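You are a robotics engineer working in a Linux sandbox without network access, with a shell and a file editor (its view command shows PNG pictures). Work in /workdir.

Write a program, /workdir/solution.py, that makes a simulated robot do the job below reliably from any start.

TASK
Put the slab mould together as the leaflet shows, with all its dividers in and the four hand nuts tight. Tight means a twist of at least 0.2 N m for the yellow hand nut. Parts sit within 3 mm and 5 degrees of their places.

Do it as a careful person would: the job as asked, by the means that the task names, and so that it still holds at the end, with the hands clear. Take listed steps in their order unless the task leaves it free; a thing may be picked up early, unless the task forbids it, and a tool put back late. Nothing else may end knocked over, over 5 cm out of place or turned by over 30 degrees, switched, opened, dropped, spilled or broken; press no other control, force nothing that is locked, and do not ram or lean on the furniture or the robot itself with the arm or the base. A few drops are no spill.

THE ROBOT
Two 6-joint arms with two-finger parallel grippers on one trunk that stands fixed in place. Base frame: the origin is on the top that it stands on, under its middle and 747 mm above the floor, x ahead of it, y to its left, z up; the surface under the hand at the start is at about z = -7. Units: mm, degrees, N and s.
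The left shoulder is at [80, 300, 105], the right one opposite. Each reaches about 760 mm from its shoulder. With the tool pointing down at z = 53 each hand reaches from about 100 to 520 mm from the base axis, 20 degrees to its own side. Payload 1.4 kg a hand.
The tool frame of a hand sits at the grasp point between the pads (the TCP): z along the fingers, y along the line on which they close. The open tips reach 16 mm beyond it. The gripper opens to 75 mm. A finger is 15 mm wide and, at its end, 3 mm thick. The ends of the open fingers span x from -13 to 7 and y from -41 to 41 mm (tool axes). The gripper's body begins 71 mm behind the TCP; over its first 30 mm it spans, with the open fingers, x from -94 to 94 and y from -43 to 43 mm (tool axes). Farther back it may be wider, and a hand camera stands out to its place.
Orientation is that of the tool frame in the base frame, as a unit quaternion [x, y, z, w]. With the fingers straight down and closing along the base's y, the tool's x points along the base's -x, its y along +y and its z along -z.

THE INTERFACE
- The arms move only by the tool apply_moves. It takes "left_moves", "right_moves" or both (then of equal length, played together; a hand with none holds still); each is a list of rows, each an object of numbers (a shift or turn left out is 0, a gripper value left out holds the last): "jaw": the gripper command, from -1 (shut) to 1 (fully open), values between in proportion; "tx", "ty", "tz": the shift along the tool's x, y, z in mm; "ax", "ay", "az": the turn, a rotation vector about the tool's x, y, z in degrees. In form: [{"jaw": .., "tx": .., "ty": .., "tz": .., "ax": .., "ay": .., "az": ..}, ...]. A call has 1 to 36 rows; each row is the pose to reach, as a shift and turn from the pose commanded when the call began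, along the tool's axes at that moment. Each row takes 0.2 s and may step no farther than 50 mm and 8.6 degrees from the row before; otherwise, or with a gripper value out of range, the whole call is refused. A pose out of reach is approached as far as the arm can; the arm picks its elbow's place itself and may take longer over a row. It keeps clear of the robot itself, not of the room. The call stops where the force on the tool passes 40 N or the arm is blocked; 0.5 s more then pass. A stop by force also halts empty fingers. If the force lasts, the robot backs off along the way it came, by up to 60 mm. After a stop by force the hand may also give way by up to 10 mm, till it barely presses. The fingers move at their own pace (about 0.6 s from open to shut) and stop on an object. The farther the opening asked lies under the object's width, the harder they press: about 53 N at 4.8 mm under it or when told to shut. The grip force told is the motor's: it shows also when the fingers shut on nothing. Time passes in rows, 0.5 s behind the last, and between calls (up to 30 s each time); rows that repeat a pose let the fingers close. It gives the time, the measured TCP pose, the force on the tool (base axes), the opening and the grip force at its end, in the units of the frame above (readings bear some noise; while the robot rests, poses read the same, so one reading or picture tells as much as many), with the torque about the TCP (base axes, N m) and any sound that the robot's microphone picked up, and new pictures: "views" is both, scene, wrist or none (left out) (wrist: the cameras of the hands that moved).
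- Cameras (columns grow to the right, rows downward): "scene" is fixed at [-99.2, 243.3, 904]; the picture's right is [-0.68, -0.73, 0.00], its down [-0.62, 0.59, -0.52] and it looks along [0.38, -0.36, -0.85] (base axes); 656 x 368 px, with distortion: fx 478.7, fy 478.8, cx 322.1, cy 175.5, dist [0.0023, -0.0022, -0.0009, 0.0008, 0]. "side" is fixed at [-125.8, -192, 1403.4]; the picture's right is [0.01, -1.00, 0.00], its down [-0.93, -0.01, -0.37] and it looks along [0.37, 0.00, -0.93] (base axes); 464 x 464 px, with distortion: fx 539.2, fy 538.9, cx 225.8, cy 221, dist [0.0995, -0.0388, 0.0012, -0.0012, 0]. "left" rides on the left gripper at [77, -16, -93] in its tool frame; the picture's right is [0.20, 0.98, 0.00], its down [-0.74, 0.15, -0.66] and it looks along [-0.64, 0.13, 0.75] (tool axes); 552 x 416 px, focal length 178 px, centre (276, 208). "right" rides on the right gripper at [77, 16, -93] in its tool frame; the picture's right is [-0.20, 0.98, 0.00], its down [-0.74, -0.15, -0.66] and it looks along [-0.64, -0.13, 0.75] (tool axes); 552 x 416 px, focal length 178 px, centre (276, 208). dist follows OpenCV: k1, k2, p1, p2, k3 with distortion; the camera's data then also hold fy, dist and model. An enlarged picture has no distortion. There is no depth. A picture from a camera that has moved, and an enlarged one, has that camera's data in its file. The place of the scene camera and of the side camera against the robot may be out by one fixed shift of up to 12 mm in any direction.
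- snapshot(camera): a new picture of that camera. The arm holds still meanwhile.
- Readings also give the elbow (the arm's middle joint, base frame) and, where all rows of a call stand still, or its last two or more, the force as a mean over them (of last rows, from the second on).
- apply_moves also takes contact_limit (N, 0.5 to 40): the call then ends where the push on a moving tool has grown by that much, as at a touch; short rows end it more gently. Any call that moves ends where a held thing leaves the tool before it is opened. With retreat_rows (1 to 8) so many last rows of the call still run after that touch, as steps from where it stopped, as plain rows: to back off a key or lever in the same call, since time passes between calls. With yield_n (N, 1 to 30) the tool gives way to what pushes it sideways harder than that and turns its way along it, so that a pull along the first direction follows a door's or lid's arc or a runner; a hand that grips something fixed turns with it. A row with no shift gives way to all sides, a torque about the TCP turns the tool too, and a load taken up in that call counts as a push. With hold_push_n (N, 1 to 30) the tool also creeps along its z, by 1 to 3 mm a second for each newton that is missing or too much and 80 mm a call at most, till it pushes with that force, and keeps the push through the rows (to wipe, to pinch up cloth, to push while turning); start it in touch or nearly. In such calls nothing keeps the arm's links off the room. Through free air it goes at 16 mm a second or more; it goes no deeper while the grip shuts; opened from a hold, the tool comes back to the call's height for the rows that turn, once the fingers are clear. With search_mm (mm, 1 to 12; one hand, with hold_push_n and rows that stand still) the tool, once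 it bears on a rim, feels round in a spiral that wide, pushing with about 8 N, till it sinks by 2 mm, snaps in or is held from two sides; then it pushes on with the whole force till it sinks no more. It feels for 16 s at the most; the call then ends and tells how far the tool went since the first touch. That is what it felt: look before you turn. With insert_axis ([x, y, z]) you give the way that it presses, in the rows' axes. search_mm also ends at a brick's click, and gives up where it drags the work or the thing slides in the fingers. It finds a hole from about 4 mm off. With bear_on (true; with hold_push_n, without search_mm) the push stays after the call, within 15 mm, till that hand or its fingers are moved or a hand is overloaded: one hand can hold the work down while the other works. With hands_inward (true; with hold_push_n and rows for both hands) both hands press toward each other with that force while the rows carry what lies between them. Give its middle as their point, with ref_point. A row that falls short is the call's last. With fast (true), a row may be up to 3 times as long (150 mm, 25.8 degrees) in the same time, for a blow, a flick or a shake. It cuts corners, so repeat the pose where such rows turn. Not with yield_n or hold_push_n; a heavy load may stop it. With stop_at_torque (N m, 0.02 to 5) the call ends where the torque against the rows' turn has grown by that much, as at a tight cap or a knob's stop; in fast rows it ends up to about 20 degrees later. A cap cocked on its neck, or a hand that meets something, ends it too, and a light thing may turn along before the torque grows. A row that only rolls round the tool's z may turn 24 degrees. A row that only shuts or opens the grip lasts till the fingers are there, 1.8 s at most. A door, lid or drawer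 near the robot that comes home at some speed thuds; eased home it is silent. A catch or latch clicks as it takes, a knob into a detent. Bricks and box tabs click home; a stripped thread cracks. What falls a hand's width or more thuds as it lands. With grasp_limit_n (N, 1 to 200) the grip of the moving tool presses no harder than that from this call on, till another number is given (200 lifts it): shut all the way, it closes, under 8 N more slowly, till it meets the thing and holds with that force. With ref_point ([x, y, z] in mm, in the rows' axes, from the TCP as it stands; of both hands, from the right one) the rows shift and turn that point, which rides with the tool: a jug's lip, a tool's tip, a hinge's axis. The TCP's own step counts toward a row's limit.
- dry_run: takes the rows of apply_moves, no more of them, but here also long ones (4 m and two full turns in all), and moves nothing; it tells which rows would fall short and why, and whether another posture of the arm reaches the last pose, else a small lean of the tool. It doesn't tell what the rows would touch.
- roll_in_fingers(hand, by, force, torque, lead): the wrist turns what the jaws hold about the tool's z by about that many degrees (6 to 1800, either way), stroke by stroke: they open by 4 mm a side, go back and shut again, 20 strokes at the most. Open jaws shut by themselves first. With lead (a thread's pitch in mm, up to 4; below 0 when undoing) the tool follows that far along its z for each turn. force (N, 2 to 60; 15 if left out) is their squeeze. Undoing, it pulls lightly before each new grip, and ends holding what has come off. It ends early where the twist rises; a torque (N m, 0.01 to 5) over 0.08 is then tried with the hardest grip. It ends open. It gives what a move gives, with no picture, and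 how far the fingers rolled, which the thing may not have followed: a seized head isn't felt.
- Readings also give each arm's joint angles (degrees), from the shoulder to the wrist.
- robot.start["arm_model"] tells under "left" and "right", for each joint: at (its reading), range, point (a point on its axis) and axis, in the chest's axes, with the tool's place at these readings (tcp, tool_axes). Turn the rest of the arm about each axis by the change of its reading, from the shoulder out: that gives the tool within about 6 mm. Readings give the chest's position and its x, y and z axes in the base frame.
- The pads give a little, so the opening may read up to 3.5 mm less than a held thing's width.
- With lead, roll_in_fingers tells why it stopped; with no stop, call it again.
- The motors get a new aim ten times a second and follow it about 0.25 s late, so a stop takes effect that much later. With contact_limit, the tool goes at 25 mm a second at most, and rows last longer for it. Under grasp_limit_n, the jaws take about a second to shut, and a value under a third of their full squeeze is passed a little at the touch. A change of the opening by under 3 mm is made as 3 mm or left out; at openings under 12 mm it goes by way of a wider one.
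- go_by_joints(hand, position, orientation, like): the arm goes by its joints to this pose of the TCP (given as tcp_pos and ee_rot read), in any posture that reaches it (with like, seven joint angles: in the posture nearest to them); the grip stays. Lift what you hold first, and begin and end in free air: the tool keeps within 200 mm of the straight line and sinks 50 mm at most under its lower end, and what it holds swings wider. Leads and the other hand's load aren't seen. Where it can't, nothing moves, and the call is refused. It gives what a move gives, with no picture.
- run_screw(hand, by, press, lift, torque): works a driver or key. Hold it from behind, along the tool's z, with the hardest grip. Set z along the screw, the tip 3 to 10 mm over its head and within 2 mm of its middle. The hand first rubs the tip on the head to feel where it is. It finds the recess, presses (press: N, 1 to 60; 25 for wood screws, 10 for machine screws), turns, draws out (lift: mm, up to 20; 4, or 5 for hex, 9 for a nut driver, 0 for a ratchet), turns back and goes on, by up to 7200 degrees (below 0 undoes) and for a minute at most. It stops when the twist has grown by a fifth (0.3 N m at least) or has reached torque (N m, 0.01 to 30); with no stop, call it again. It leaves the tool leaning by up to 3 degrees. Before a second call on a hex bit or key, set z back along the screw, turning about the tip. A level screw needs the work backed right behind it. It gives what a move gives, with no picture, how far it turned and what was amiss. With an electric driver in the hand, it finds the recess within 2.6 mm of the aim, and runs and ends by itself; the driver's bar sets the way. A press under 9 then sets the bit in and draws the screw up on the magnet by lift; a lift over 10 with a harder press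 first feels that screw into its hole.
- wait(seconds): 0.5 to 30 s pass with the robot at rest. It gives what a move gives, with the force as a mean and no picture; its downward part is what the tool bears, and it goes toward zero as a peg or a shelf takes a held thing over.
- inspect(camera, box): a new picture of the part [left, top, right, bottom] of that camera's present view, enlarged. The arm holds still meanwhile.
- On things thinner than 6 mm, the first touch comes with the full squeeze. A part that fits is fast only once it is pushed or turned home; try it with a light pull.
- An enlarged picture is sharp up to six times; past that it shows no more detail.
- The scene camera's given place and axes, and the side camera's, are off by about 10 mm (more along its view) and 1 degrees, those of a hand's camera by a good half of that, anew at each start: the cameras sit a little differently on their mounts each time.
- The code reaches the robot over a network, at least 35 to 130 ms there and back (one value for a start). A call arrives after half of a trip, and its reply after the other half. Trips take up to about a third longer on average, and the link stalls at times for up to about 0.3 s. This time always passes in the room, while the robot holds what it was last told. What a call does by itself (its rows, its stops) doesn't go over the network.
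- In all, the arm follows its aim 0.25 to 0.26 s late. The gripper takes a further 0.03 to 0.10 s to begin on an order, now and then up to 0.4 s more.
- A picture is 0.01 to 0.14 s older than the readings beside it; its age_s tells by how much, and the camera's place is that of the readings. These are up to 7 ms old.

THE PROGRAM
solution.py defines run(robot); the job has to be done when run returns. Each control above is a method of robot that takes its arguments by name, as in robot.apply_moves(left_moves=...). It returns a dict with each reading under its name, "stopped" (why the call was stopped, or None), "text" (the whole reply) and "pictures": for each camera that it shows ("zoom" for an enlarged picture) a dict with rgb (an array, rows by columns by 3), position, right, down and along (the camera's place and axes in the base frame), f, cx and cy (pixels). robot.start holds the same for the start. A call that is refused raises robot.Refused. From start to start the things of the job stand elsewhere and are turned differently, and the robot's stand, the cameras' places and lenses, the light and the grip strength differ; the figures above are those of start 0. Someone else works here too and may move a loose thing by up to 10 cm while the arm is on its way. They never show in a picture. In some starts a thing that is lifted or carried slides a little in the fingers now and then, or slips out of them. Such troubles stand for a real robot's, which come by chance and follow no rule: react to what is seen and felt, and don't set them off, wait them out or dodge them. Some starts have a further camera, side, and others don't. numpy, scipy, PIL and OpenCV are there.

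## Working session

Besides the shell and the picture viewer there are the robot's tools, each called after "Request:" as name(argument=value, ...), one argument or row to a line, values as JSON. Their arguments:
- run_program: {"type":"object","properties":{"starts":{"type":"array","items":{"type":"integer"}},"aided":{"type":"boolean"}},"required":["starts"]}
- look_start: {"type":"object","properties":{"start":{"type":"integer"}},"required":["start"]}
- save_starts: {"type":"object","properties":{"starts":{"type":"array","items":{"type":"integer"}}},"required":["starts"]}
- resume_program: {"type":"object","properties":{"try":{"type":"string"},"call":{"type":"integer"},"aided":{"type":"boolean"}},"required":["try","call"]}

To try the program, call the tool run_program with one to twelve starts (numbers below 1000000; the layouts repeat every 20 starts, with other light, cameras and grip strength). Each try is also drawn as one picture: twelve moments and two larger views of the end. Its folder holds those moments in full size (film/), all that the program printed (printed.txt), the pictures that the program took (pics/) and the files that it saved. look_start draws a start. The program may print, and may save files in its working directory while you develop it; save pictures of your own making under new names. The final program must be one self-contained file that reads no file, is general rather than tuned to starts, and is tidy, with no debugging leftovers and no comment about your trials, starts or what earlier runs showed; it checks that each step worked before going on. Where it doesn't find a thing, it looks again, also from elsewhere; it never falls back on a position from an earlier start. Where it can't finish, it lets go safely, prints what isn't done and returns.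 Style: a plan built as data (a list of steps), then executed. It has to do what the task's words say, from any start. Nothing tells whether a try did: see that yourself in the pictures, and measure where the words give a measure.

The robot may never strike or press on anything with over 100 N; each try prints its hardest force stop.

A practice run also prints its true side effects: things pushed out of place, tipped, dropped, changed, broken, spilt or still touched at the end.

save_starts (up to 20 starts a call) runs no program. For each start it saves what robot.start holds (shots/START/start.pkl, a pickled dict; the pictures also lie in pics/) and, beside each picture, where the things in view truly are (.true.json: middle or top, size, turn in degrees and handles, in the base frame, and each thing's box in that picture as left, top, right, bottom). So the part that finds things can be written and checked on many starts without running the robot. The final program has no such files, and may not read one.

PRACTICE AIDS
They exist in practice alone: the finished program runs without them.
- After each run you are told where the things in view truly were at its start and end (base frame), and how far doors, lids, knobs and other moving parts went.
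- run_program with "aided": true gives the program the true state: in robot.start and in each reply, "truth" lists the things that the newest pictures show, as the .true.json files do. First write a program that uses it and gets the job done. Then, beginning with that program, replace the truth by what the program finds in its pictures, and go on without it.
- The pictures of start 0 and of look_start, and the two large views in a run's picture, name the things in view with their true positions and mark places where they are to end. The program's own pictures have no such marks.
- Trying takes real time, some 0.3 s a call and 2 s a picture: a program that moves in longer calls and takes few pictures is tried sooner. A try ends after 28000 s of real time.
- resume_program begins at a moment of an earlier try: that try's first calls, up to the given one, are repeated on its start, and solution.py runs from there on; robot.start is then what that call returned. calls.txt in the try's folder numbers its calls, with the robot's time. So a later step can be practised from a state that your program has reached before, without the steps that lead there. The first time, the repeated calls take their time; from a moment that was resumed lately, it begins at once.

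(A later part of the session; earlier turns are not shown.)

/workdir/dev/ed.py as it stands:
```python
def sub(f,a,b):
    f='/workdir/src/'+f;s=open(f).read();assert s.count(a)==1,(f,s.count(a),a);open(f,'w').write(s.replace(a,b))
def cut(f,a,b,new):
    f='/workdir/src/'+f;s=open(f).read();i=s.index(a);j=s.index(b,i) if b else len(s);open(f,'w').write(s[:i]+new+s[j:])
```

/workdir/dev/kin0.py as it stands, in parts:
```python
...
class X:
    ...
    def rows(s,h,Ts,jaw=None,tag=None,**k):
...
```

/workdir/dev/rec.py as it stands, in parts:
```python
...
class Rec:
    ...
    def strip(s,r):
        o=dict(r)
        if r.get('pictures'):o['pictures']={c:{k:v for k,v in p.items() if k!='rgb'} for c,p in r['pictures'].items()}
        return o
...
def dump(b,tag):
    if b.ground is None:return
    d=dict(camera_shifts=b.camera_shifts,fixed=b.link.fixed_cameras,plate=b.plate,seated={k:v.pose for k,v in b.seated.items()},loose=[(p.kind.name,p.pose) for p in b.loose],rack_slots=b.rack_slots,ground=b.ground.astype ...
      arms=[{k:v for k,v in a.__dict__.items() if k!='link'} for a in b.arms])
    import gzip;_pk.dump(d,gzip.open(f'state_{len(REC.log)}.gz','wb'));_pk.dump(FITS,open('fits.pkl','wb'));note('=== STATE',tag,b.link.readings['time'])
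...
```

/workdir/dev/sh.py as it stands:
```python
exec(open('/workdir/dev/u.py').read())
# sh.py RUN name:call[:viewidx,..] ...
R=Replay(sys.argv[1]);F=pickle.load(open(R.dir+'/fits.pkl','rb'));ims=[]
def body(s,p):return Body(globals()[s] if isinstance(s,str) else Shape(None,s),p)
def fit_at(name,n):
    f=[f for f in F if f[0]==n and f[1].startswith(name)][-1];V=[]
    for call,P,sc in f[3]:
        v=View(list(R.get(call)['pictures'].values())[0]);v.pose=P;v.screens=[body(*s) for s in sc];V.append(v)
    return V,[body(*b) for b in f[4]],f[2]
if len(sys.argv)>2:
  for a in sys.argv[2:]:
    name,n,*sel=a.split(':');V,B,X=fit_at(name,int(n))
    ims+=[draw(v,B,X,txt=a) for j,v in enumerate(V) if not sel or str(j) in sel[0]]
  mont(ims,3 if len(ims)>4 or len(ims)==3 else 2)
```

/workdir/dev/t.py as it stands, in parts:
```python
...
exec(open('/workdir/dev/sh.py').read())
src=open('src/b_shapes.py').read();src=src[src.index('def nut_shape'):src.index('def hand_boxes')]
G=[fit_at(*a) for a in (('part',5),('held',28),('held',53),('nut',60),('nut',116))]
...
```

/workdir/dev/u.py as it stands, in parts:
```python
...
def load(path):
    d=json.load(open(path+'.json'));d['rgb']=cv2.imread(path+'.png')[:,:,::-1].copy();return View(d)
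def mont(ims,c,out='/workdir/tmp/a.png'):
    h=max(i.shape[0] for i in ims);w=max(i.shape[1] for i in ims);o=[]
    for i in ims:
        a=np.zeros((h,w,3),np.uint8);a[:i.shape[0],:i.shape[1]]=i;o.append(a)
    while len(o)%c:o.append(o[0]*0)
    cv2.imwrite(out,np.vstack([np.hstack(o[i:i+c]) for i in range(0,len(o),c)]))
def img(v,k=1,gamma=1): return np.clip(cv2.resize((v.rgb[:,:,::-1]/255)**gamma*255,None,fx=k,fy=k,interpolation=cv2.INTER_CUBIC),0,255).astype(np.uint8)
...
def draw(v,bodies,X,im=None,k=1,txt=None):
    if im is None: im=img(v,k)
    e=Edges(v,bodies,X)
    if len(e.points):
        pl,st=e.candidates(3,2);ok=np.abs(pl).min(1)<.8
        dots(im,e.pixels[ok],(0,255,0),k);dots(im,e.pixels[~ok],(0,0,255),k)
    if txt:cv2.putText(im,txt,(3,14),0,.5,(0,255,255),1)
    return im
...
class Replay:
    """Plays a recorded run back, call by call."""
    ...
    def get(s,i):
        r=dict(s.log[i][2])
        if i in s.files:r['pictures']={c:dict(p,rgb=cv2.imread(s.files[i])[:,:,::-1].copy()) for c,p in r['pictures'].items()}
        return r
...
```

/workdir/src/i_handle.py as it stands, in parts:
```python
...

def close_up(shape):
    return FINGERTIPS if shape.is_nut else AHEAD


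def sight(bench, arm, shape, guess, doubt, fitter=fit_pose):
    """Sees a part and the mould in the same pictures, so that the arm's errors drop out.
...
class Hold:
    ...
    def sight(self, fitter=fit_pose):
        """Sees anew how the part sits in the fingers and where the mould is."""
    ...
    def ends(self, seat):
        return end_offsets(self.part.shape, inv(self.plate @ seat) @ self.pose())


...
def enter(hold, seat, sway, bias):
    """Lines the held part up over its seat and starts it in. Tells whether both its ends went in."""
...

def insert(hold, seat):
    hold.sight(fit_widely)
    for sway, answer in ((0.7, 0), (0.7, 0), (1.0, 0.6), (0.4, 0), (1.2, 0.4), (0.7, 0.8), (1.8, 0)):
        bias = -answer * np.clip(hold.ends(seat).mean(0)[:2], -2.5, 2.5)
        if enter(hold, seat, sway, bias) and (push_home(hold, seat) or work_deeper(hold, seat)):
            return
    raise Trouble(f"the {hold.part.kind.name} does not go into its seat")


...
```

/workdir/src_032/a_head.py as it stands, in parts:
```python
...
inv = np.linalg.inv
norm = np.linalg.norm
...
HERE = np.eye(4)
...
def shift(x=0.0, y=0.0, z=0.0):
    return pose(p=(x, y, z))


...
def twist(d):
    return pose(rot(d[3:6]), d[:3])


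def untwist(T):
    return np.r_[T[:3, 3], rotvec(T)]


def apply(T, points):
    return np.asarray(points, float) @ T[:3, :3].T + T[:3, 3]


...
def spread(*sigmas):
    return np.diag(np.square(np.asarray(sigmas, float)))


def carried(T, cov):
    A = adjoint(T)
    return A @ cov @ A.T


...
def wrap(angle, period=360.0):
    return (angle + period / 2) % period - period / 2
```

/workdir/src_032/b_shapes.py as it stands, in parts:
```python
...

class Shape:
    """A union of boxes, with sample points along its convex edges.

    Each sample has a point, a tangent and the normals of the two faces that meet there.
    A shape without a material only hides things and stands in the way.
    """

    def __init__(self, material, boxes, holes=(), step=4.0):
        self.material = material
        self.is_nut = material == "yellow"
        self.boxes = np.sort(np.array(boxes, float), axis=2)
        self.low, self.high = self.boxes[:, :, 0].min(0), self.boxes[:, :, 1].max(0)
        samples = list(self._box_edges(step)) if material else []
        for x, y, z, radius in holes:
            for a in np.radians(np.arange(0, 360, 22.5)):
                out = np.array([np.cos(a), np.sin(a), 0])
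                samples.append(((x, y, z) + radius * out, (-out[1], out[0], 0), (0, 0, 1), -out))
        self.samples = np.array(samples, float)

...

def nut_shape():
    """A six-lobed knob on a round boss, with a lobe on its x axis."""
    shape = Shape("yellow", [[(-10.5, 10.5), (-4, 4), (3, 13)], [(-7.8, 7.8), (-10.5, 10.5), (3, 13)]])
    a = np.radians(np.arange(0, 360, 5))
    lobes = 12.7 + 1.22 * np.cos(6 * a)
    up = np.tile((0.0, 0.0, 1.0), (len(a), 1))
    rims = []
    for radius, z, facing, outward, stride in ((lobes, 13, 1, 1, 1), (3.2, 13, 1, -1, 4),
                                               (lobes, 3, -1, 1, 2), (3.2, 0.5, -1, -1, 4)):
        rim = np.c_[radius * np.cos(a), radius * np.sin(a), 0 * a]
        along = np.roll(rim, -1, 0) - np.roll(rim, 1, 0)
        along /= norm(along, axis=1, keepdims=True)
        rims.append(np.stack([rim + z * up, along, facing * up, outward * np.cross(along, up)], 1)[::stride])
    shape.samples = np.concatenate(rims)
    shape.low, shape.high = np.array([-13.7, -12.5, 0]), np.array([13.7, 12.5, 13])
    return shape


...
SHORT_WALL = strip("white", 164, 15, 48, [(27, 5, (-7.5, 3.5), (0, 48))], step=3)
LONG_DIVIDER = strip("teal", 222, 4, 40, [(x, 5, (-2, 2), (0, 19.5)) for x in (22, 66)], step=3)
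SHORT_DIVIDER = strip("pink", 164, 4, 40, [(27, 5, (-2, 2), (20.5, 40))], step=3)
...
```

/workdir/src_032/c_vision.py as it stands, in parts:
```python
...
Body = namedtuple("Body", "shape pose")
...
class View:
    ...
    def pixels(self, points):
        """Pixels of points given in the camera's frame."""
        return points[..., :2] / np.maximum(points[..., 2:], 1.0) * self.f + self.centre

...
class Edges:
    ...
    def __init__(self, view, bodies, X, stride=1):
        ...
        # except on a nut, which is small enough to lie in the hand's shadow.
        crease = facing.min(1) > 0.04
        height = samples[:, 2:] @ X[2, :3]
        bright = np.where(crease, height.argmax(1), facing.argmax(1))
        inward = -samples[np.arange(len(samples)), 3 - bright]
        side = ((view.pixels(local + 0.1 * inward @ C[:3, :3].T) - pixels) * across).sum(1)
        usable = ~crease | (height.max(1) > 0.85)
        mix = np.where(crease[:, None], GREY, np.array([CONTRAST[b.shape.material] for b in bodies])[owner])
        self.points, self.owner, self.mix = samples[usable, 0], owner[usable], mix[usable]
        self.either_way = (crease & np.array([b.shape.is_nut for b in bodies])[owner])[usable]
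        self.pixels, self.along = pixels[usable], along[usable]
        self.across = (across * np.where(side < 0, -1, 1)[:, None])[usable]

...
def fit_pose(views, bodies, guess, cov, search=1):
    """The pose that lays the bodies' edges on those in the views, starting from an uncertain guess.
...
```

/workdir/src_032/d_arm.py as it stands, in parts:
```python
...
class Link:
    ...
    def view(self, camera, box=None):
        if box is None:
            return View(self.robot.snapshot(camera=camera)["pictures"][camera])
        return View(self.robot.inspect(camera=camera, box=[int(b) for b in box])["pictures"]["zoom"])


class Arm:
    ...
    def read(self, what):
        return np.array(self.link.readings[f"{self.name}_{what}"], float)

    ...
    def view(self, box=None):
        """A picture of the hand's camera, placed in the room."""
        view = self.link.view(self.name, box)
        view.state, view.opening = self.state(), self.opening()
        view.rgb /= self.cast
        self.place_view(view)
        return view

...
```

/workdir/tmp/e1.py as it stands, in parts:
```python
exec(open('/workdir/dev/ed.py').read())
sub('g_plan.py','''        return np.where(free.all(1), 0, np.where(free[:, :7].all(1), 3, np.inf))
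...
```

View /workdir/tmp/a.png

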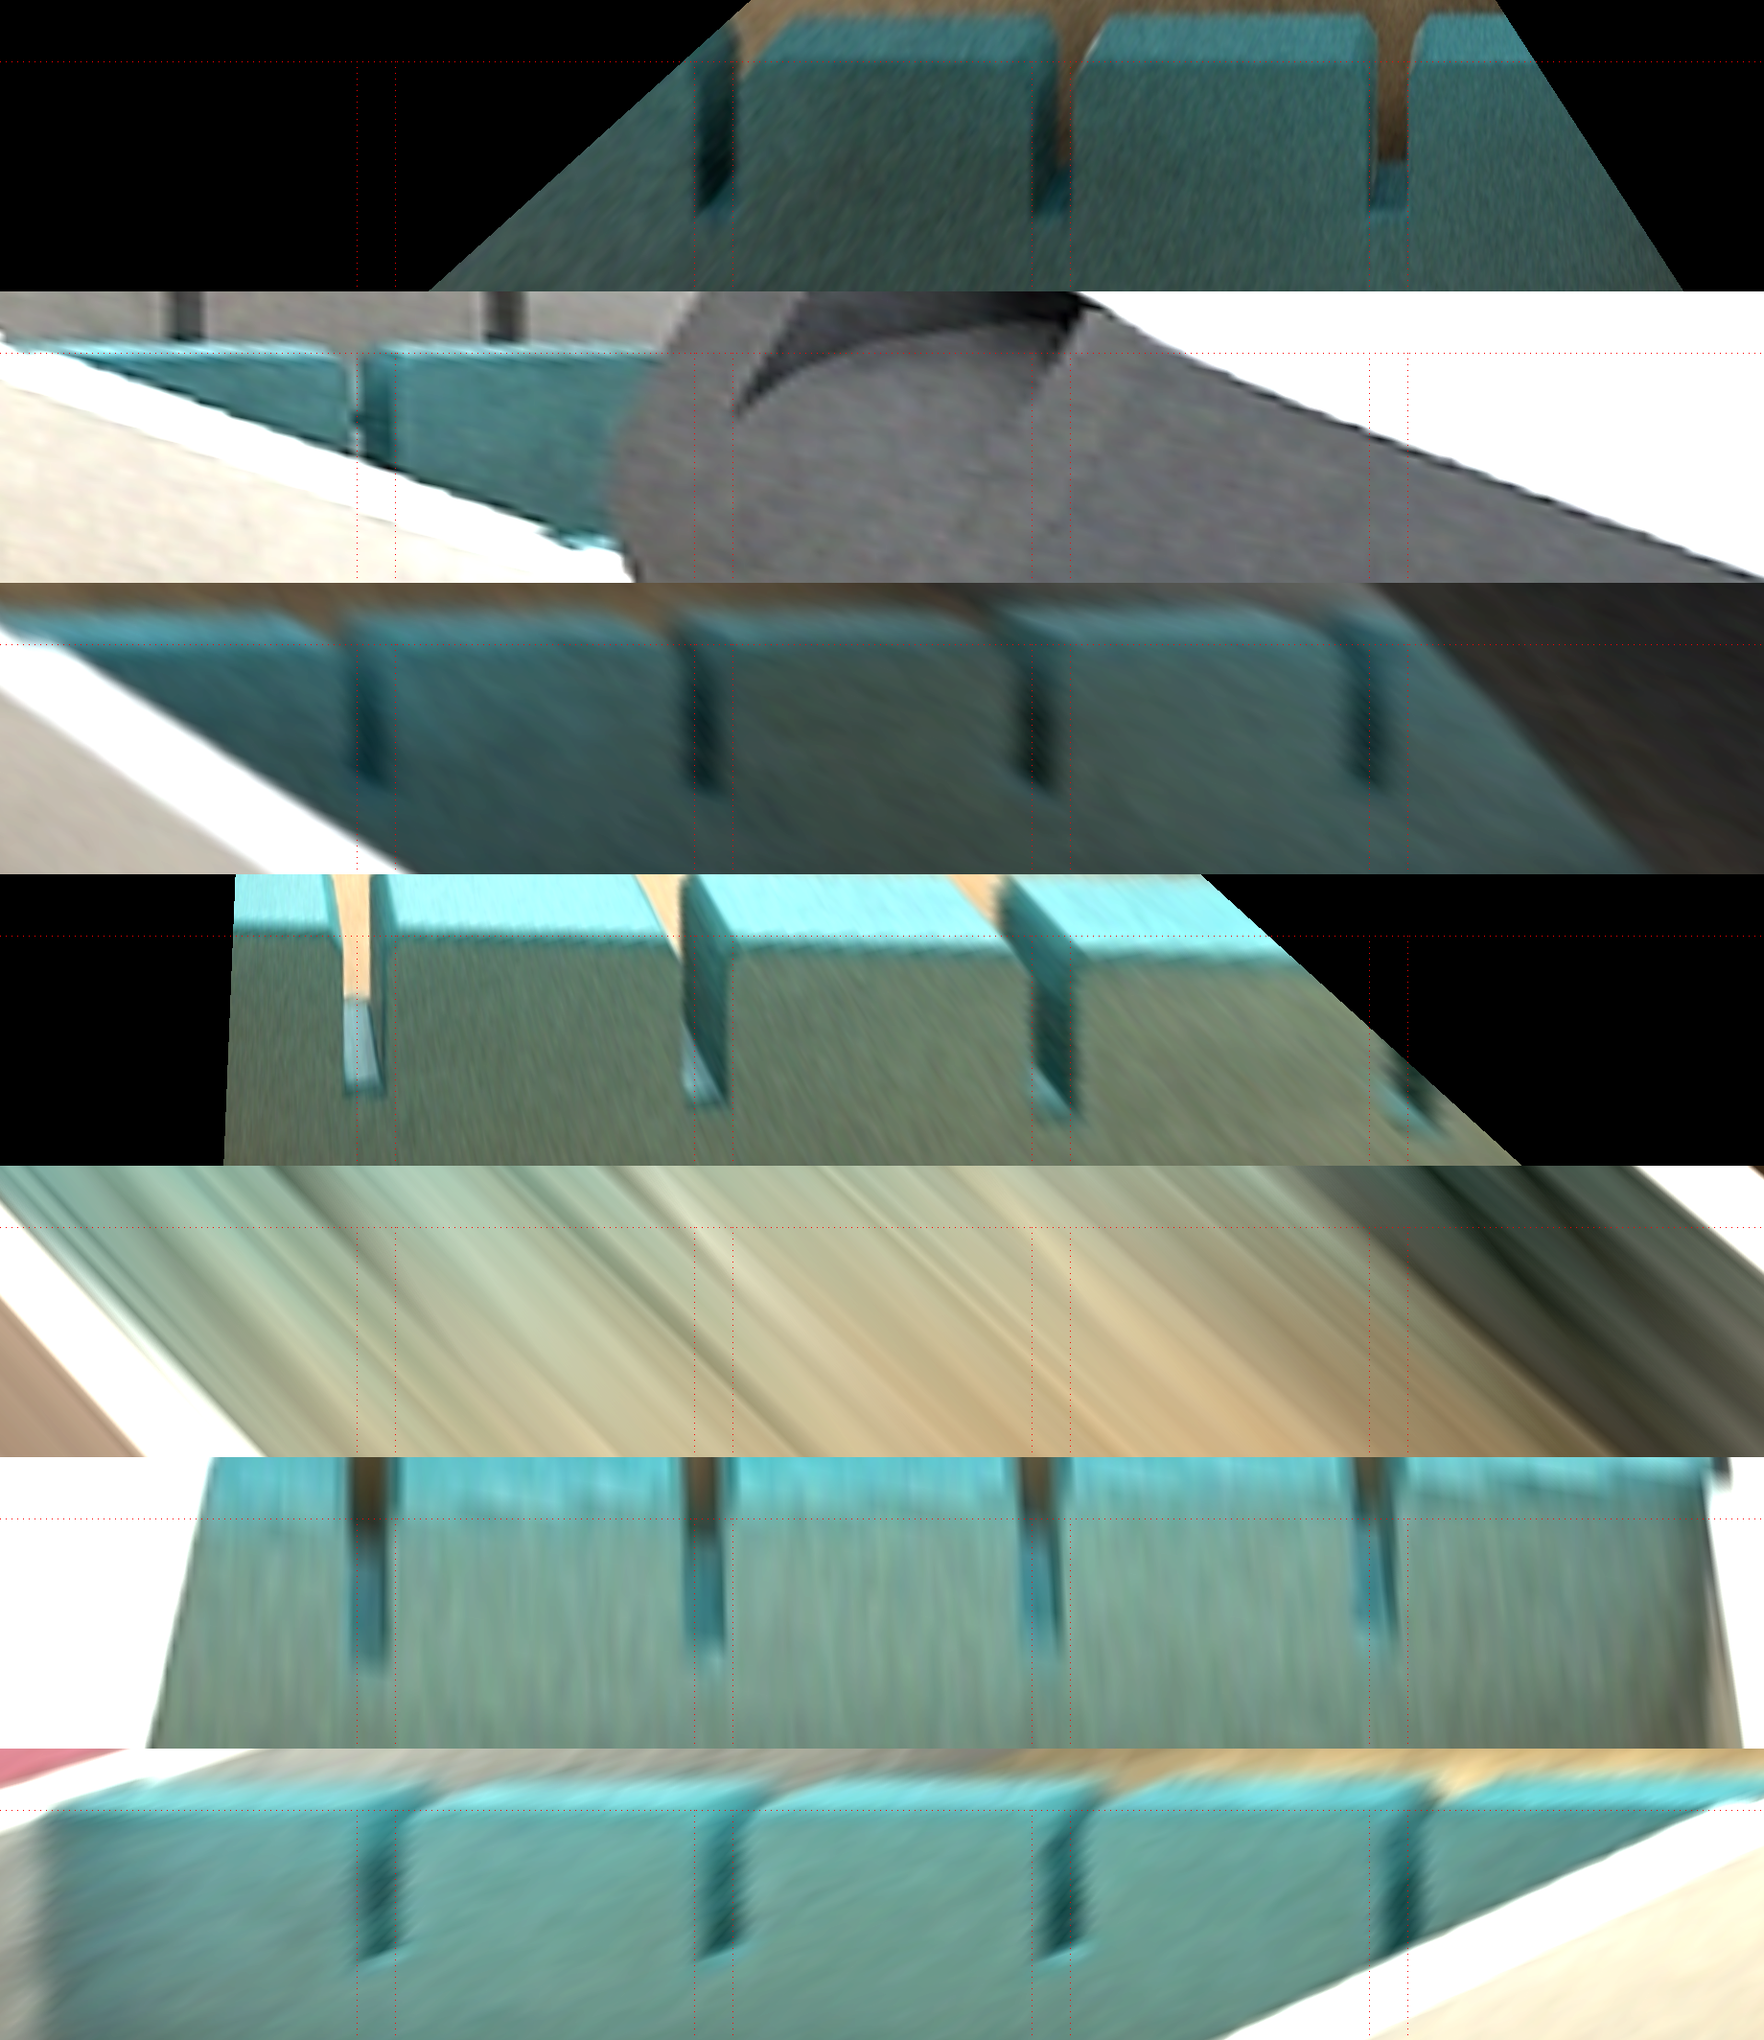

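```bash
cd /workdir && cat > /tmp/s.py <<'E'
import glob,re,numpy as np
np.set_printoptions(suppress=True,precision=2,linewidth=170)
for f in sorted(glob.glob('runs/032_*/notes.txt')):
    cur=None;rows=[];ons=[]
    for l in list(open(f))+['0 hop x']:
        w=l.split()
        if w[1]=='hop':
            if cur and 'divider' in cur and rows and (cur.startswith('long') or len(rows)>4):
                r=np.array(rows);print(f[14:17],cur,len(r),'y',r[:4,1],'z',r[:4,2],'x',r[:4,0],'sdz',sd[:3])
            cur=' '.join(w[2:5]);rows=[];sd=[]
        if w[1]=='sight':sd.append(float(re.findall(r'\[(.*?)\]',l)[0].split()[2]))
        if w[1]=='held':rows.append([float(x) for x in re.findall(r'\[(.*?)\]',l)[0].split()])
E
python3 /tmp/s.py
```

```text
112 long divider left 4 y [ 0.34  0.34  0.15 -0.88] z [0.59 0.6  0.88 0.34] x [-0.42 -0.18 -0.21 -1.55] sdz [0.15, 0.15, 0.15]
112 long divider left 4 y [0.47 0.6  0.46 0.53] z [1.63 1.08 1.04 1.56] x [ 0.17  0.55  0.27 -0.08] sdz [0.16, 0.16, 0.16]
113 long divider left 29 y [-0.74 -0.86 -0.65 -0.81] z [-3.   -3.93 -3.83 -3.69] x [-2.97 -2.79 -2.78 -2.55] sdz [0.79, 0.77, 0.66]
113 long divider left 14 y [-0.27 -0.36 -1.57 -0.31] z [ 1.1  -0.48  1.81  1.8 ] x [-6.6  -2.66 -2.8  -5.15] sdz [0.17, 0.26, 0.33]
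113 long divider left 4 y [-0.07 -0.06 -0.18  0.09] z [2.04 2.35 2.2  3.23] x [-1.64 -1.53 -1.57 -0.45] sdz [0.22, 0.24, 0.24]
114 long divider left 4 y [-0.06  0.39  0.26 -1.02] z [0.77 1.6  1.49 0.82] x [-0.97  0.    0.01  1.03] sdz [0.1, 0.11, 0.11]
114 long divider left 4 y [0.27 0.23 0.2  0.05] z [1.04 1.34 1.47 0.8 ] x [-0.12  0.12  0.06 -0.03] sdz [0.1, 0.14, 0.13]
114 short divider left 6 y [0.32 0.32 0.42 0.33] z [0.54 0.24 0.21 0.23] x [1.74 1.84 1.89 1.87] sdz [0.08, 0.09, 0.1]
115 long divider left 4 y [ 0.5   0.11  0.12 -1.22] z [1.58 1.59 1.6  0.29] x [-0.17 -0.08 -0.06  0.77] sdz [0.13, 0.14, 0.16]
115 long divider left 4 y [0.38 0.27 0.19 0.86] z [1.92 2.28 2.86 1.31] x [-0.08 -0.2  -0.09 -1.4 ] sdz [0.27, 0.24, 0.19]
116 long divider left 6 y [-0.06 -0.01 -0.02 -0.01] z [1.15 1.13 1.1  1.12] x [1.51 1.31 1.36 1.16] sdz [0.11, 0.13, 0.13]
116 long divider left 6 y [0.73 0.86 0.72 0.64] z [1.21 1.48 1.14 1.13] x [1.01 0.85 0.76 0.96] sdz [0.1, 0.11, 0.11]
117 long divider left 4 y [-0.03 -0.02 -1.32  0.18] z [1.27 1.55 1.07 1.52] x [-1.1  -1.14 -0.64 -1.1 ] sdz [0.2, 0.2, 0.16]
117 long divider left 6 y [ 1.04  1.02 -0.2   0.85] z [1.61 1.76 2.01 1.61] x [0.38 0.29 0.65 0.21] sdz [0.34, 0.28, 0.32]
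117 short divider left 8 y [-0.62 -0.75 -0.59 -0.51] z [ 0.29  0.18 -0.51 -0.51] x [-0.65 -1.04 -0.3   0.05] sdz [0.08, 0.09, 0.12]
118 long divider left 4 y [-0.14 -0.46 -0.6  -0.28] z [-1.6  -0.93 -1.17 -1.9 ] x [-1.71 -1.16 -1.2  -1.29] sdz [0.11, 0.12, 0.12]
118 long divider left 4 y [-0.31 -0.28 -0.29 -0.4 ] z [-2.68 -2.48 -2.42 -3.14] x [-1.78 -2.18 -2.26 -2.28] sdz [0.1, 0.1, 0.1]
119 long divider left 4 y [-0.28 -0.28 -0.94 -0.44] z [1.23 1.42 1.47 2.22] x [-1.03 -1.11 -0.4  -0.88] sdz [0.44, 0.38, 0.44]
119 long divider left 6 y [-0.01 -0.1  -1.01 -0.17] z [2.03 1.17 1.62 1.28] x [-0.81 -1.12 -0.07 -0.92] sdz [0.54, 0.66, 0.59]
119 short divider left 6 y [-0.69 -0.44 -0.41 -0.45] z [ 0.48  0.24 -0.19 -0.04] x [-1.76 -1.65 -1.92 -1.76] sdz [0.1, 0.15, 0.2]
119 short divider left 8 y [-0.19 -0.05 -0.1  -0.15] z [-0.18  0.65 -0.09 -0.3 ] x [-2.13 -1.87 -1.81 -1.76] sdz [0.34, 0.28, 0.47]
120 long divider left 4 y [ 0.58  0.55  0.57 -0.06] z [0.79 1.2  1.36 0.83] x [-0.53 -0.31 -0.55 -0.99] sdz [0.26, 0.17, 0.16]
120 long divider left 4 y [0.64 0.63 0.56 0.35] z [1.1  0.83 0.94 1.54] x [-0.71 -0.44 -0.36  1.18] sdz [0.24, 0.24, 0.25]
121 long divider left 4 y [ 0.6   0.29  0.23 -0.08] z [1.32 1.41 1.54 1.03] x [-0.03 -0.1  -0.11 -0.11] sdz [0.12, 0.12, 0.13]
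121 long divider left 4 y [ 0.32  0.49  0.28 -0.06] z [1.14 1.13 1.34 0.77] x [0.72 0.53 0.96 0.74] sdz [0.11, 0.11, 0.12]
122 long divider left 4 y [ 0.99 -0.72  0.44  0.93] z [0.8  0.21 1.11 1.97] x [-0.75 -0.06 -0.45 -0.84] sdz [0.18, 0.18, 0.2]
122 long divider left 4 y [ 0.48 -0.67  1.92  0.16] z [0.71 0.72 0.9  2.06] x [-4.89 -4.22 -6.13 -5.19] sdz [0.16, 0.17, 0.18]
123 long divider left 4 y [ 0.19  0.12  0.34 -0.04] z [-2.71 -2.27 -1.93 -2.97] x [0.26 0.36 0.19 0.21] sdz [0.12, 0.16, 0.22]
123 long divider left 4 y [ 0.17 -0.13  0.49  0.54] z [-1.56 -1.61 -5.31 -1.52] x [1.35 1.72 2.01 0.91] sdz [0.34, 0.63, 0.53]
```

```bash
cd /workdir && cat > dev/dv.py <<'E'
import sys
sys.argv=['x','032_start112'];exec(open('/workdir/dev/sh.py').read())
cases=[]
for s in range(112,124):
    R=Replay(f'032_start{s}');F=pickle.load(open(R.dir+'/fits.pkl','rb'))
    L=open(R.dir+'/notes.txt').read().split('\n')
    ns=[int(l.split()[0]) for l in L if ' lined up' in l]
    got=[f[0] for f in F if f[1]=='sight' and f[0] in ns and isinstance(f[4][0][0],str) and f[4][0][0]=='LONG_DIVIDER']
    for n in (got[0],got[-1]):
        V,B,X=fit_at('sight',n)
        l=[l for l in L if l.startswith(f'{n} sight')][0];d=np.array(l.split('[')[-1].strip(']').split(),float)
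        cases.append((s,n,V,X,X@inv(twist(d))))
pickle.dump(cases,open('/workdir/tmp/dv.pkl','wb'))
ims=[]
for s,n,V,X,G in cases[::2]:
    v=V[1];im=draw(v,[Body(LONG_DIVIDER,HERE)],X,im=img(v,2,.7),k=2,txt=str(s));ims.append(im[:760,480:880])
mont(ims,6)
E
python3 dev/dv.py
```

```text
(no output)
```

View /workdir/tmp/a.png

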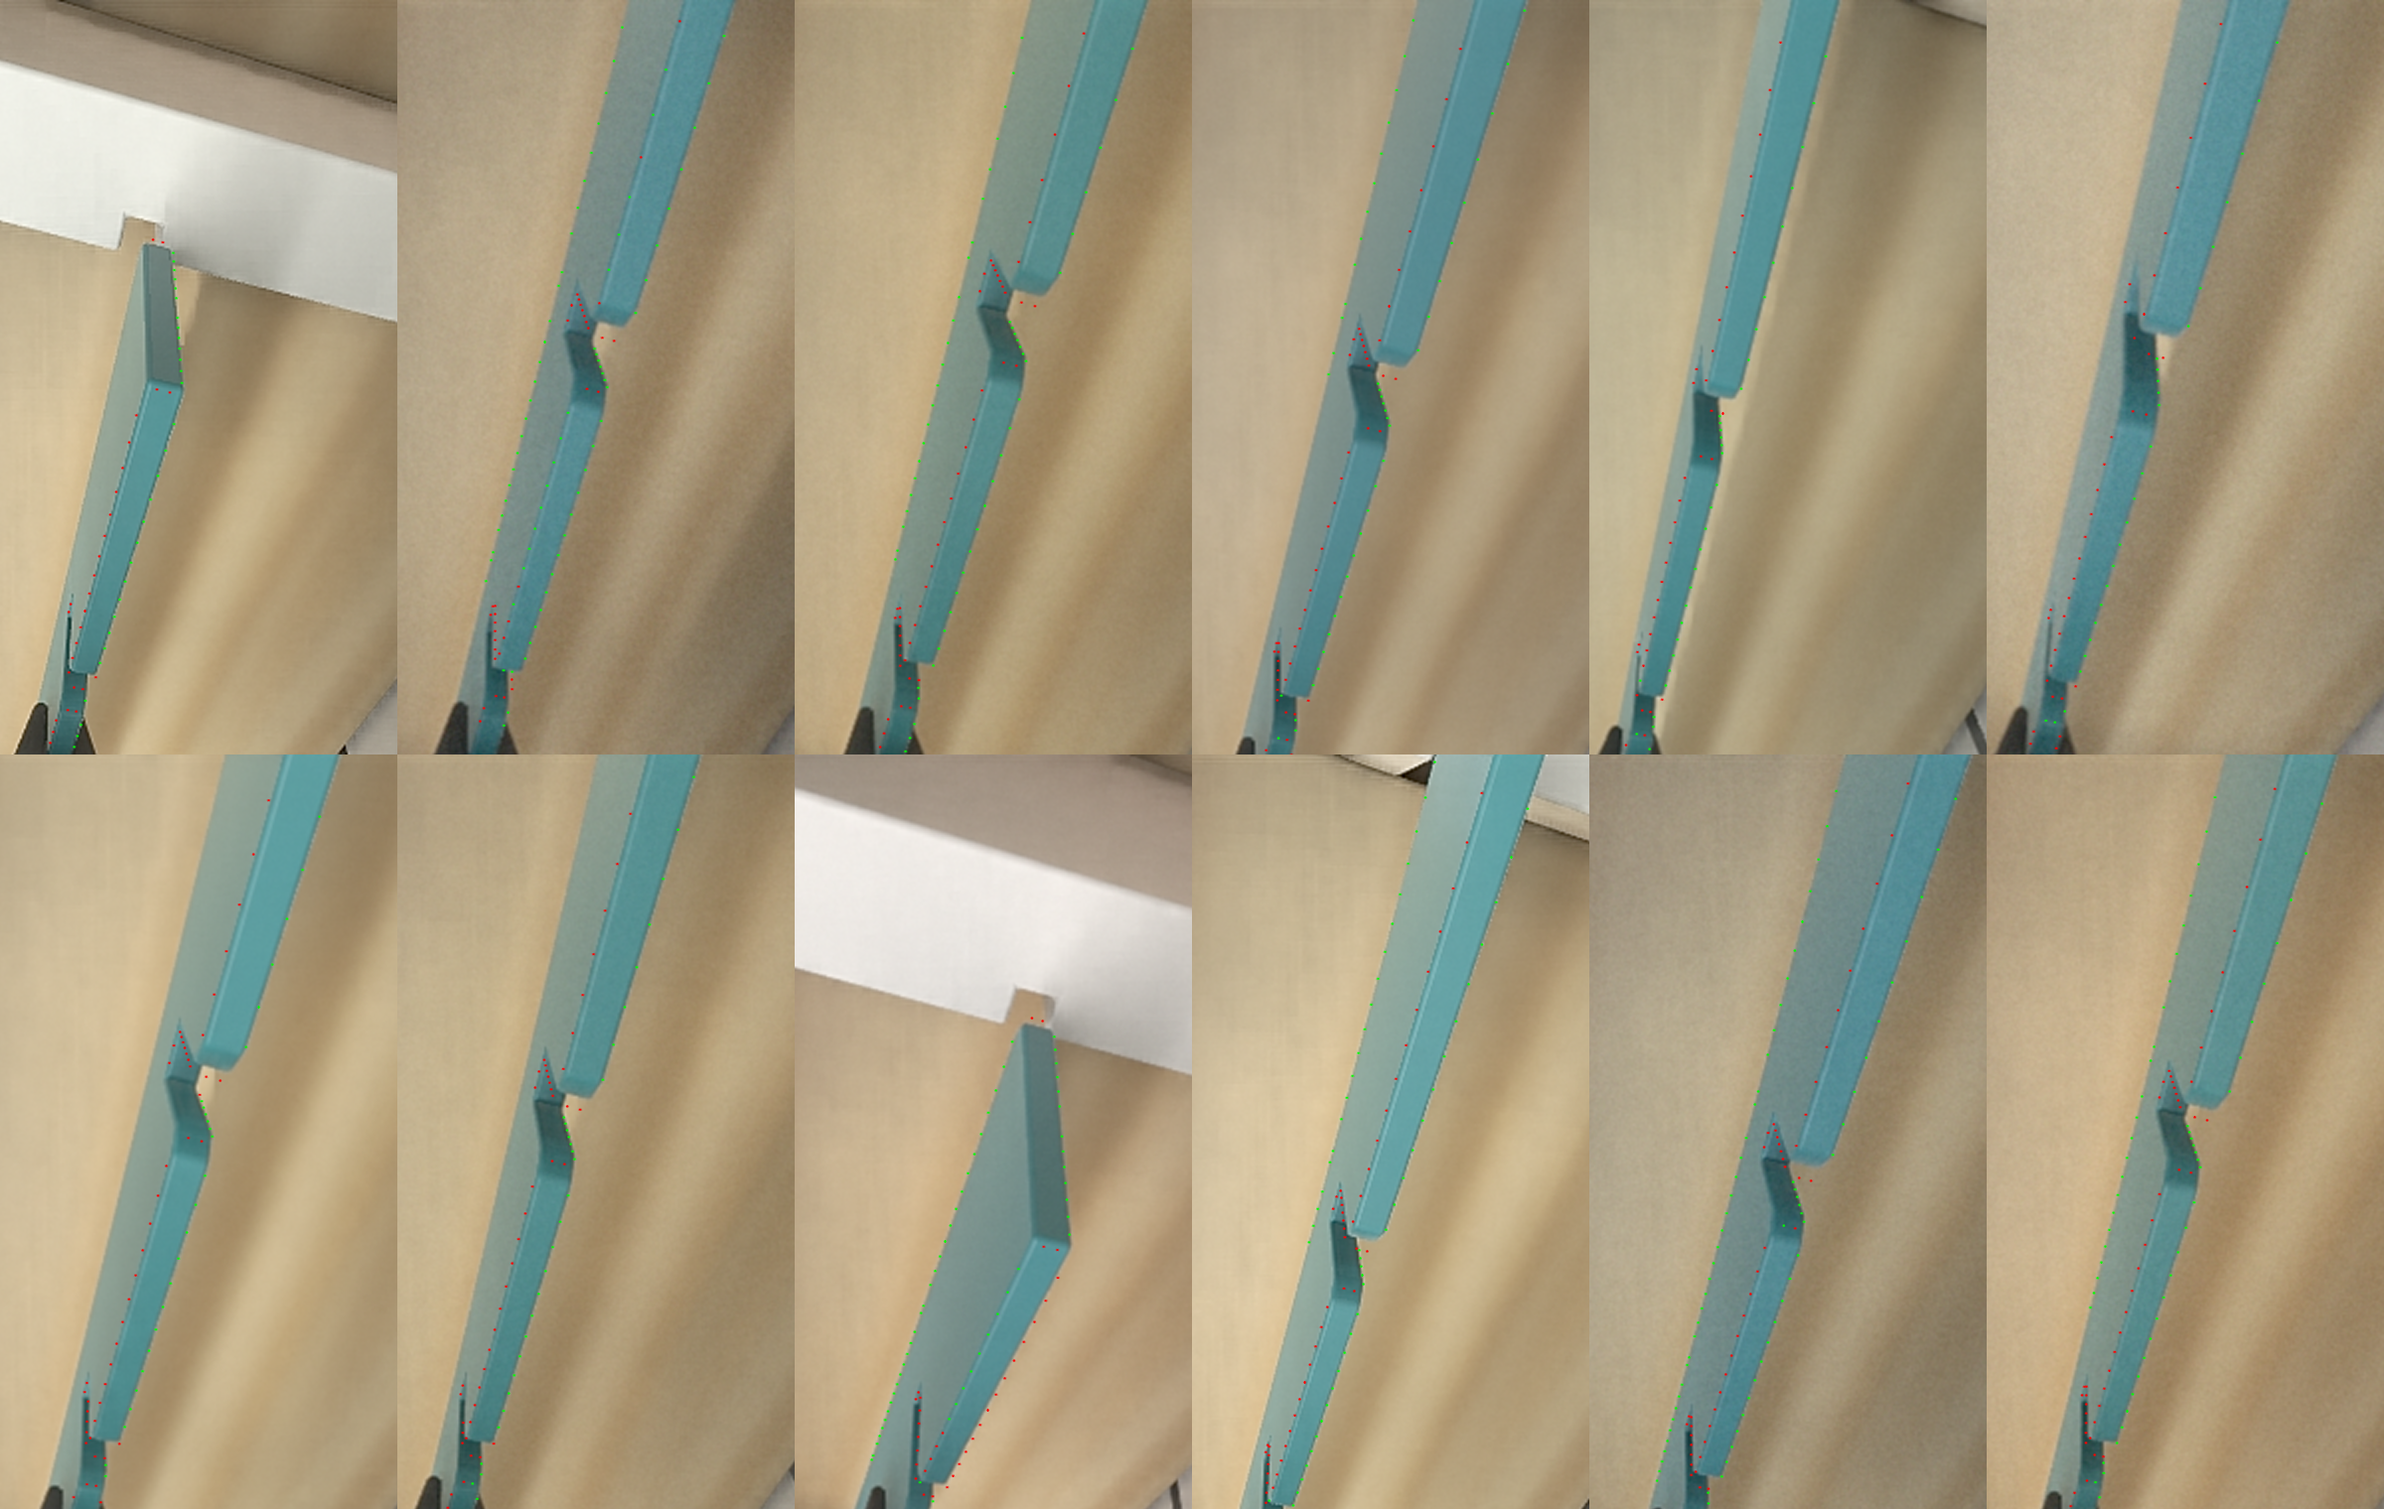

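```bash
cd /workdir && cat > /tmp/e.py <<'E'
exec(open('/workdir/dev/ed.py').read())
sub('b_shapes.py',"""        self.is_nut = material == "yellow"
""","""        self.is_nut = material == "yellow"
        self.rounding = ROUNDING.get(material, 0.0)
""")
sub('b_shapes.py',"""class Shape:""","""ROUNDING = {"teal": 0.6, "pink": 0.6}


class Shape:""")
sub('b_shapes.py',"""def nut_shape():""",'''def long_divider_shape():
    """The mouths of its slots are flared."""
    shape = strip("teal", 222, 4, 40, [(x, 5, (-2, 2), (0, 19.5)) for x in (22, 66)], step=3)
    x, _, z = shape.samples[:, 0].T
    from_slot = wrap(x - 22, 44)
    x += np.sign(from_slot) * np.maximum(z - 37, 0) * FLARE * (np.abs(from_slot) < 2.6) * (np.abs(x) < 70)
    return shape


def nut_shape():''')
sub('b_shapes.py',"""LONG_DIVIDER = strip("teal", 222, 4, 40, [(x, 5, (-2, 2), (0, 19.5)) for x in (22, 66)], step=3)""","FLARE = 0.35\nLONG_DIVIDER = long_divider_shape()")
sub('c_vision.py',"""        self.points, self.owner, self.mix = samples[usable, 0], owner[usable], mix[usable]
""","""        # A rounded edge shows where the sight grazes it, or where the upper face begins.
        shares = np.where(crease[:, None], np.eye(2)[bright], np.abs(facing[:, ::-1]) / norm(facing, axis=1)[:, None])
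        radii = np.array([b.shape.rounding for b in bodies])[owner, None]
        points = samples[:, 0] + radii * np.einsum("ni,nij->nj", shares - 1, samples[:, 2:])
        self.points, self.owner, self.mix = points[usable], owner[usable], mix[usable]
""")
sub('c_vision.py',"self.pixels, self.along = pixels[usable], along[usable]","self.pixels, self.along = view.pixels(apply(C, self.points)), along[usable]")
E
python3 /tmp/e.py; cat > dev/dv.py <<'E'
import sys
KIND=sys.argv[1]
sys.argv=['x','032_start112'];exec(open('/workdir/dev/sh.py').read())
cases=[]
for s in range(112,124):
    R=Replay(f'032_start{s}');F=pickle.load(open(R.dir+'/fits.pkl','rb'))
    L=open(R.dir+'/notes.txt').read().split('\n')
    ns=[int(l.split()[0]) for l in L if ' lined up' in l]
    got=[f[0] for f in F if f[1]=='sight' and f[0] in ns and isinstance(f[4][0][0],str) and f[4][0][0]==KIND]
    for n in (got[0],got[-1]):
        V,B,X=fit_at('sight',n)
        l=[l for l in L if l.startswith(f'{n} sight')][0];d=np.array(l.split('[')[-1].strip(']').split(),float)
        cases.append((s,n,V,X,X@inv(twist(d))))
for r,FLARE in ((0,0),(.4,.35),(.6,.35),(.8,.35),(.6,.2),(.6,.5)) if KIND=='LONG_DIVIDER' else ((0,0),(.3,0),(.5,0),(.7,0),(1,0)):
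    sh=long_divider_shape() if KIND=='LONG_DIVIDER' else globals()[KIND];sh.rounding=r;B=[Body(sh,HERE)];D=[];S=[]
    for s,n,V,X,G in cases:
        doubt=carried(shift(z=sh.high[2]-9),spread(3,.5,3,.3,4,.3))
        a=fit_pose(V,B,G,doubt,len(V));h=fit_pose(V[:2],B,G,doubt,2);S.append((a.support,h.support));D.append(untwist(inv(a.pose)@h.pose))
        if s==113 and KIND=='LONG_DIVIDER':print('     113',untwist(inv(X)@a.pose))
    D=np.array(D);print(r,FLARE,np.mean(S,0).round(3),'median',np.median(D,0),'rms',np.sqrt((D**2).mean(0)))
E
python3 dev/dv.py LONG_DIVIDER & python3 dev/dv.py SHORT_DIVIDER > /tmp/sd.txt; wait; cat /tmp/sd.txt
```

```text
     113 [-0.03 -0.   -0.04  0.01  0.02 -0.  ]
     113 [ 0.01 -0.   -0.02 -0.   -0.01  0.  ]
0 0 [0.67 0.63] median [ 1.26  0.18 -2.78 -0.41 -0.37 -0.09] rms [2.04 0.41 3.34 0.58 0.75 0.2 ]
     113 [ 1.46  0.31  2.95 -0.41 -0.74  0.16]
     113 [ 0.28 -0.1  -0.4   0.08 -0.21  0.08]
0.4 0.35 [0.72 0.67] median [-0.02  0.04 -1.09 -0.14  0.2   0.05] rms [0.94 0.31 1.26 0.37 0.91 0.19]
     113 [ 1.55  0.34  2.81 -0.3  -0.9   0.16]
     113 [ 0.42 -0.12 -0.56  0.17 -0.27  0.11]
0.6 0.35 [0.69 0.6 ] median [ 0.23  0.04 -1.07 -0.2  -0.06  0.01] rms [0.93 0.27 1.35 0.37 0.89 0.18]
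     113 [ 1.63  0.39  3.02 -0.23 -0.82  0.14]
     113 [ 0.54 -0.13 -0.72  0.28 -0.29  0.12]
0.8 0.35 [0.67 0.6 ] median [ 0.2   0.04 -1.03 -0.14 -0.   -0.02] rms [0.89 0.26 1.19 0.33 0.85 0.17]
     113 [ 1.26  0.59  4.6  -0.35  0.21  0.  ]
     113 [ 0.41 -0.11 -0.51  0.17 -0.25  0.1 ]
0.6 0.2 [0.69 0.59] median [ 0.09 -0.03 -0.13 -0.11 -0.03  0.01] rms [1.21 0.33 0.9  0.35 1.04 0.21]
     113 [ 1.19  0.56  4.34 -0.32  0.23 -0.  ]
     113 [ 0.49 -0.14 -0.61  0.15 -0.18  0.12]
0.6 0.5 [0.69 0.61] median [ 0.49 -0.01 -0.37 -0.17 -0.31 -0.04] rms [0.94 0.3  0.91 0.39 0.82 0.19]
0 0 [0.8  0.95] median [ 0.38  0.08 -1.58 -0.02 -0.09 -0.06] rms [0.86 0.28 2.01 0.24 0.45 0.17]
0.3 0 [0.83 0.94] median [ 0.17 -0.07  1.28  0.04  0.03 -0.03] rms [0.6  0.31 1.6  0.19 0.74 0.19]
0.5 0 [0.77 0.86] median [-0.02 -0.11  2.85  0.09 -0.16  0.  ] rms [0.71 0.51 3.3  0.29 0.96 0.18]
0.7 0 [0.72 0.73] median [ 0.03 -0.01  1.85  0.06 -0.13  0.02] rms [0.96 0.63 4.22 0.2  0.96 0.17]
1 0 [0.7  0.64] median [-0.16 -0.03  1.24  0.1  -0.09  0.03] rms [0.62 0.26 2.28 0.17 0.83 0.17]
```

```bash
cd /workdir && sed -i 's/((0,0),(.4,.35),(.6,.35),(.8,.35),(.6,.2),(.6,.5))/((.3,.35),(.35,.25),(.4,.45),(.4,.25),(.45,.3))/; s/((0,0),(.3,0),(.5,0),(.7,0),(1,0))/((.1,0),(.15,0),(.2,0),(.25,0))/' dev/dv.py; python3 dev/dv.py LONG_DIVIDER & python3 dev/dv.py SHORT_DIVIDER > /tmp/sd.txt; wait; cat /tmp/sd.txt
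```

```text
     113 [ 1.12  0.31  2.75 -0.34 -0.42  0.1 ]
     113 [ 0.16 -0.07 -0.31  0.09 -0.15  0.05]
0.3 0.35 [0.72 0.68] median [ 0.22  0.06 -1.63 -0.21 -0.25  0.01] rms [0.9  0.35 1.72 0.41 0.8  0.18]
     113 [ 1.1   0.52  4.38 -0.44  0.22  0.02]
     113 [ 0.24 -0.08 -0.35  0.09 -0.15  0.06]
0.35 0.25 [0.72 0.66] median [ 0.26 -0.   -0.52 -0.16 -0.36 -0.02] rms [1.03 0.33 0.95 0.38 0.84 0.18]
     113 [ 1.52  0.29  2.93 -0.43 -0.92  0.19]
     113 [ 0.32 -0.1  -0.41  0.09 -0.17  0.08]
0.4 0.45 [0.72 0.68] median [ 0.26  0.02 -1.2  -0.16 -0.02  0.  ] rms [0.91 0.29 1.29 0.38 0.87 0.19]
     113 [ 1.32  0.53  4.59 -0.49  0.01  0.06]
     113 [ 0.3  -0.09 -0.39  0.08 -0.18  0.08]
0.4 0.25 [0.72 0.65] median [ 0.13 -0.01 -0.41 -0.13 -0.33  0.01] rms [1.04 0.32 0.87 0.37 0.86 0.18]
     113 [ 1.6   0.45  4.06 -0.48 -0.54  0.14]
     113 [ 0.33 -0.11 -0.45  0.07 -0.24  0.1 ]
0.45 0.3 [0.72 0.66] median [-0.02  0.   -0.49 -0.09  0.1   0.07] rms [1.12 0.32 0.98 0.36 1.   0.19]
0.1 0 [0.82 0.95] median [ 0.23  0.02 -0.64  0.01 -0.09 -0.03] rms [0.62 0.21 1.13 0.18 0.42 0.16]
0.15 0 [0.82 0.95] median [ 0.26  0.   -0.31  0.03 -0.1  -0.04] rms [0.58 0.21 0.84 0.16 0.45 0.16]
0.2 0 [0.82 0.95] median [ 0.21  0.01  0.12  0.04 -0.04 -0.04] rms [0.54 0.23 0.83 0.15 0.5  0.17]
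0.25 0 [0.83 0.94] median [ 0.18  0.    0.62  0.08  0.   -0.03] rms [0.52 0.26 1.14 0.16 0.57 0.17]
```

```bash
cd /workdir && cat > /tmp/e.py <<'E'
exec(open('/workdir/dev/ed.py').read())
sub('b_shapes.py','ROUNDING = {"teal": 0.6, "pink": 0.6}','EDGE_RADII = {"teal": 0.42, "pink": 0.18}')
sub('b_shapes.py','ROUNDING.get','EDGE_RADII.get')
sub('b_shapes.py','FLARE = 0.35\n','')
sub('b_shapes.py','np.sign(from_slot) * np.maximum(z - 37, 0) * FLARE *','0.28 * np.sign(from_slot) * np.maximum(z - 37, 0) *')
cut('i_handle.py','def insert(hold, seat):','        if enter(','''def insert(hold, seat):
    hold.sight(fit_widely)
    for sway, answer, aside in ENTRIES:
        bias = aside - answer * np.clip(hold.ends(seat).mean(0)[:2], -2.5, 2.5)
''')
sub('i_handle.py','''def close_up(shape):''','''# Tries at starting a part in: how far it sways, the share of its last offset that is made up for, and a further shift.
ENTRIES = [(0.7, 0, (0, 0)), (0.7, 0, (0, 0)), (1.0, 0.6, (0, 0)), (0.4, 0, (0, 0)), (1.2, 0, (-2.5, 0)),
           (1.2, 0, (2.5, 0)), (1.0, 0, (0, 1.5)), (1.0, 0, (0, -1.5)), (1.8, 0, (0, 0)), (0.7, 0.8, (0, 0))]


def close_up(shape):''')
E
python3 /tmp/e.py;python3 dev/build.py dev/m2.py "STATE='/workdir/runs/032_start113/state_583.gz';PLAN=PLAN[:12]"
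```

```text
2803 lines
```

Request:
resume_program(
  try="032_start113",
  call=583,
)

```text
start 113: the program ran to its end; ended at 1072 s after 415 calls; force stops 0; side effects: none; picture: runs/034_start113/film.png
truly, at the start (base frame, mm): long mould wall middle [316.0, -427.0, 23.0], turned 3.0 degrees; short mould wall middle [311.0, -343.0, 23.0], turned 3.0 degrees; long mould wall middle [314.0, -385.0, 23.0], turned 3.0 degrees; short mould wall middle [309.0, -301.0, 23.0], turned 3.0 degrees; long divider middle [351.0, 279.0, 19.0], turned -3.0 degrees; long divider middle [349.0, 247.0, 19.0], turned -3.0 degrees; short divider middle [347.0, 215.0, 19.0], turned -3.0 degrees; short divider middle [346.0, 183.0, 19.0], turned -3.0 degrees; short divider middle [344.0, 151.0, 19.0], turned -3.0 degrees; short divider middle [343.0, 119.0, 19.0], turned -3.0 degrees; clamp bar middle [334.0, -535.0, -3.0], turned -1.0 degrees; clamp bar middle [351.0, -607.0, -3.0], turned -10.0 degrees; yellow hand nut middle [545.0, 302.0, -3.0], turned -26.0 degrees; yellow hand nut middle [492.0, 317.0, -3.0], turned 6.0 degrees; yellow hand nut middle [574.0, 158.0, -3.0], turned 89.0 degrees; yellow hand nut middle [153.0, 123.0, -3.0], turned 66.0 degrees
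truly, at the end (base frame, mm): long mould wall middle [169.0, -87.0, 27.0], turned -93.0 degrees; short mould wall middle [250.0, -207.0, 27.0], turned -3.0 degrees; long mould wall middle [342.0, -96.0, 27.0], turned 87.0 degrees; short mould wall middle [262.0, 24.0, 27.0], turned 177.0 degrees; long divider middle [229.0, -90.0, 31.0], turned -93.0 degrees; long divider middle [283.0, -93.0, 31.0], turned -93.0 degrees; short divider middle [259.0, -25.0, 31.0], turned -3.0 degrees; short divider middle [257.0, -69.0, 31.0], turned -3.0 degrees; short divider middle [254.0, -113.0, 31.0], turned -3.0 degrees; short divider middle [253.0, -157.0, 31.0], turned 177.0 degrees; clamp bar middle [334.0, -535.0, -3.0], turned -1.0 degrees; clamp bar middle [351.0, -607.0, -3.0], turned -10.0 degrees; yellow hand nut middle [545.0, 302.0, -3.0], turned -26.0 degrees; yellow hand nut middle [492.0, 317.0, -3.0], turned 6.0 degrees; yellow hand nut middle [574.0, 158.0, -3.0], turned 89.0 degrees; yellow hand nut middle [153.0, 123.0, -3.0], turned 66.0 degrees
real s 526 cpu 25 calls 415
```

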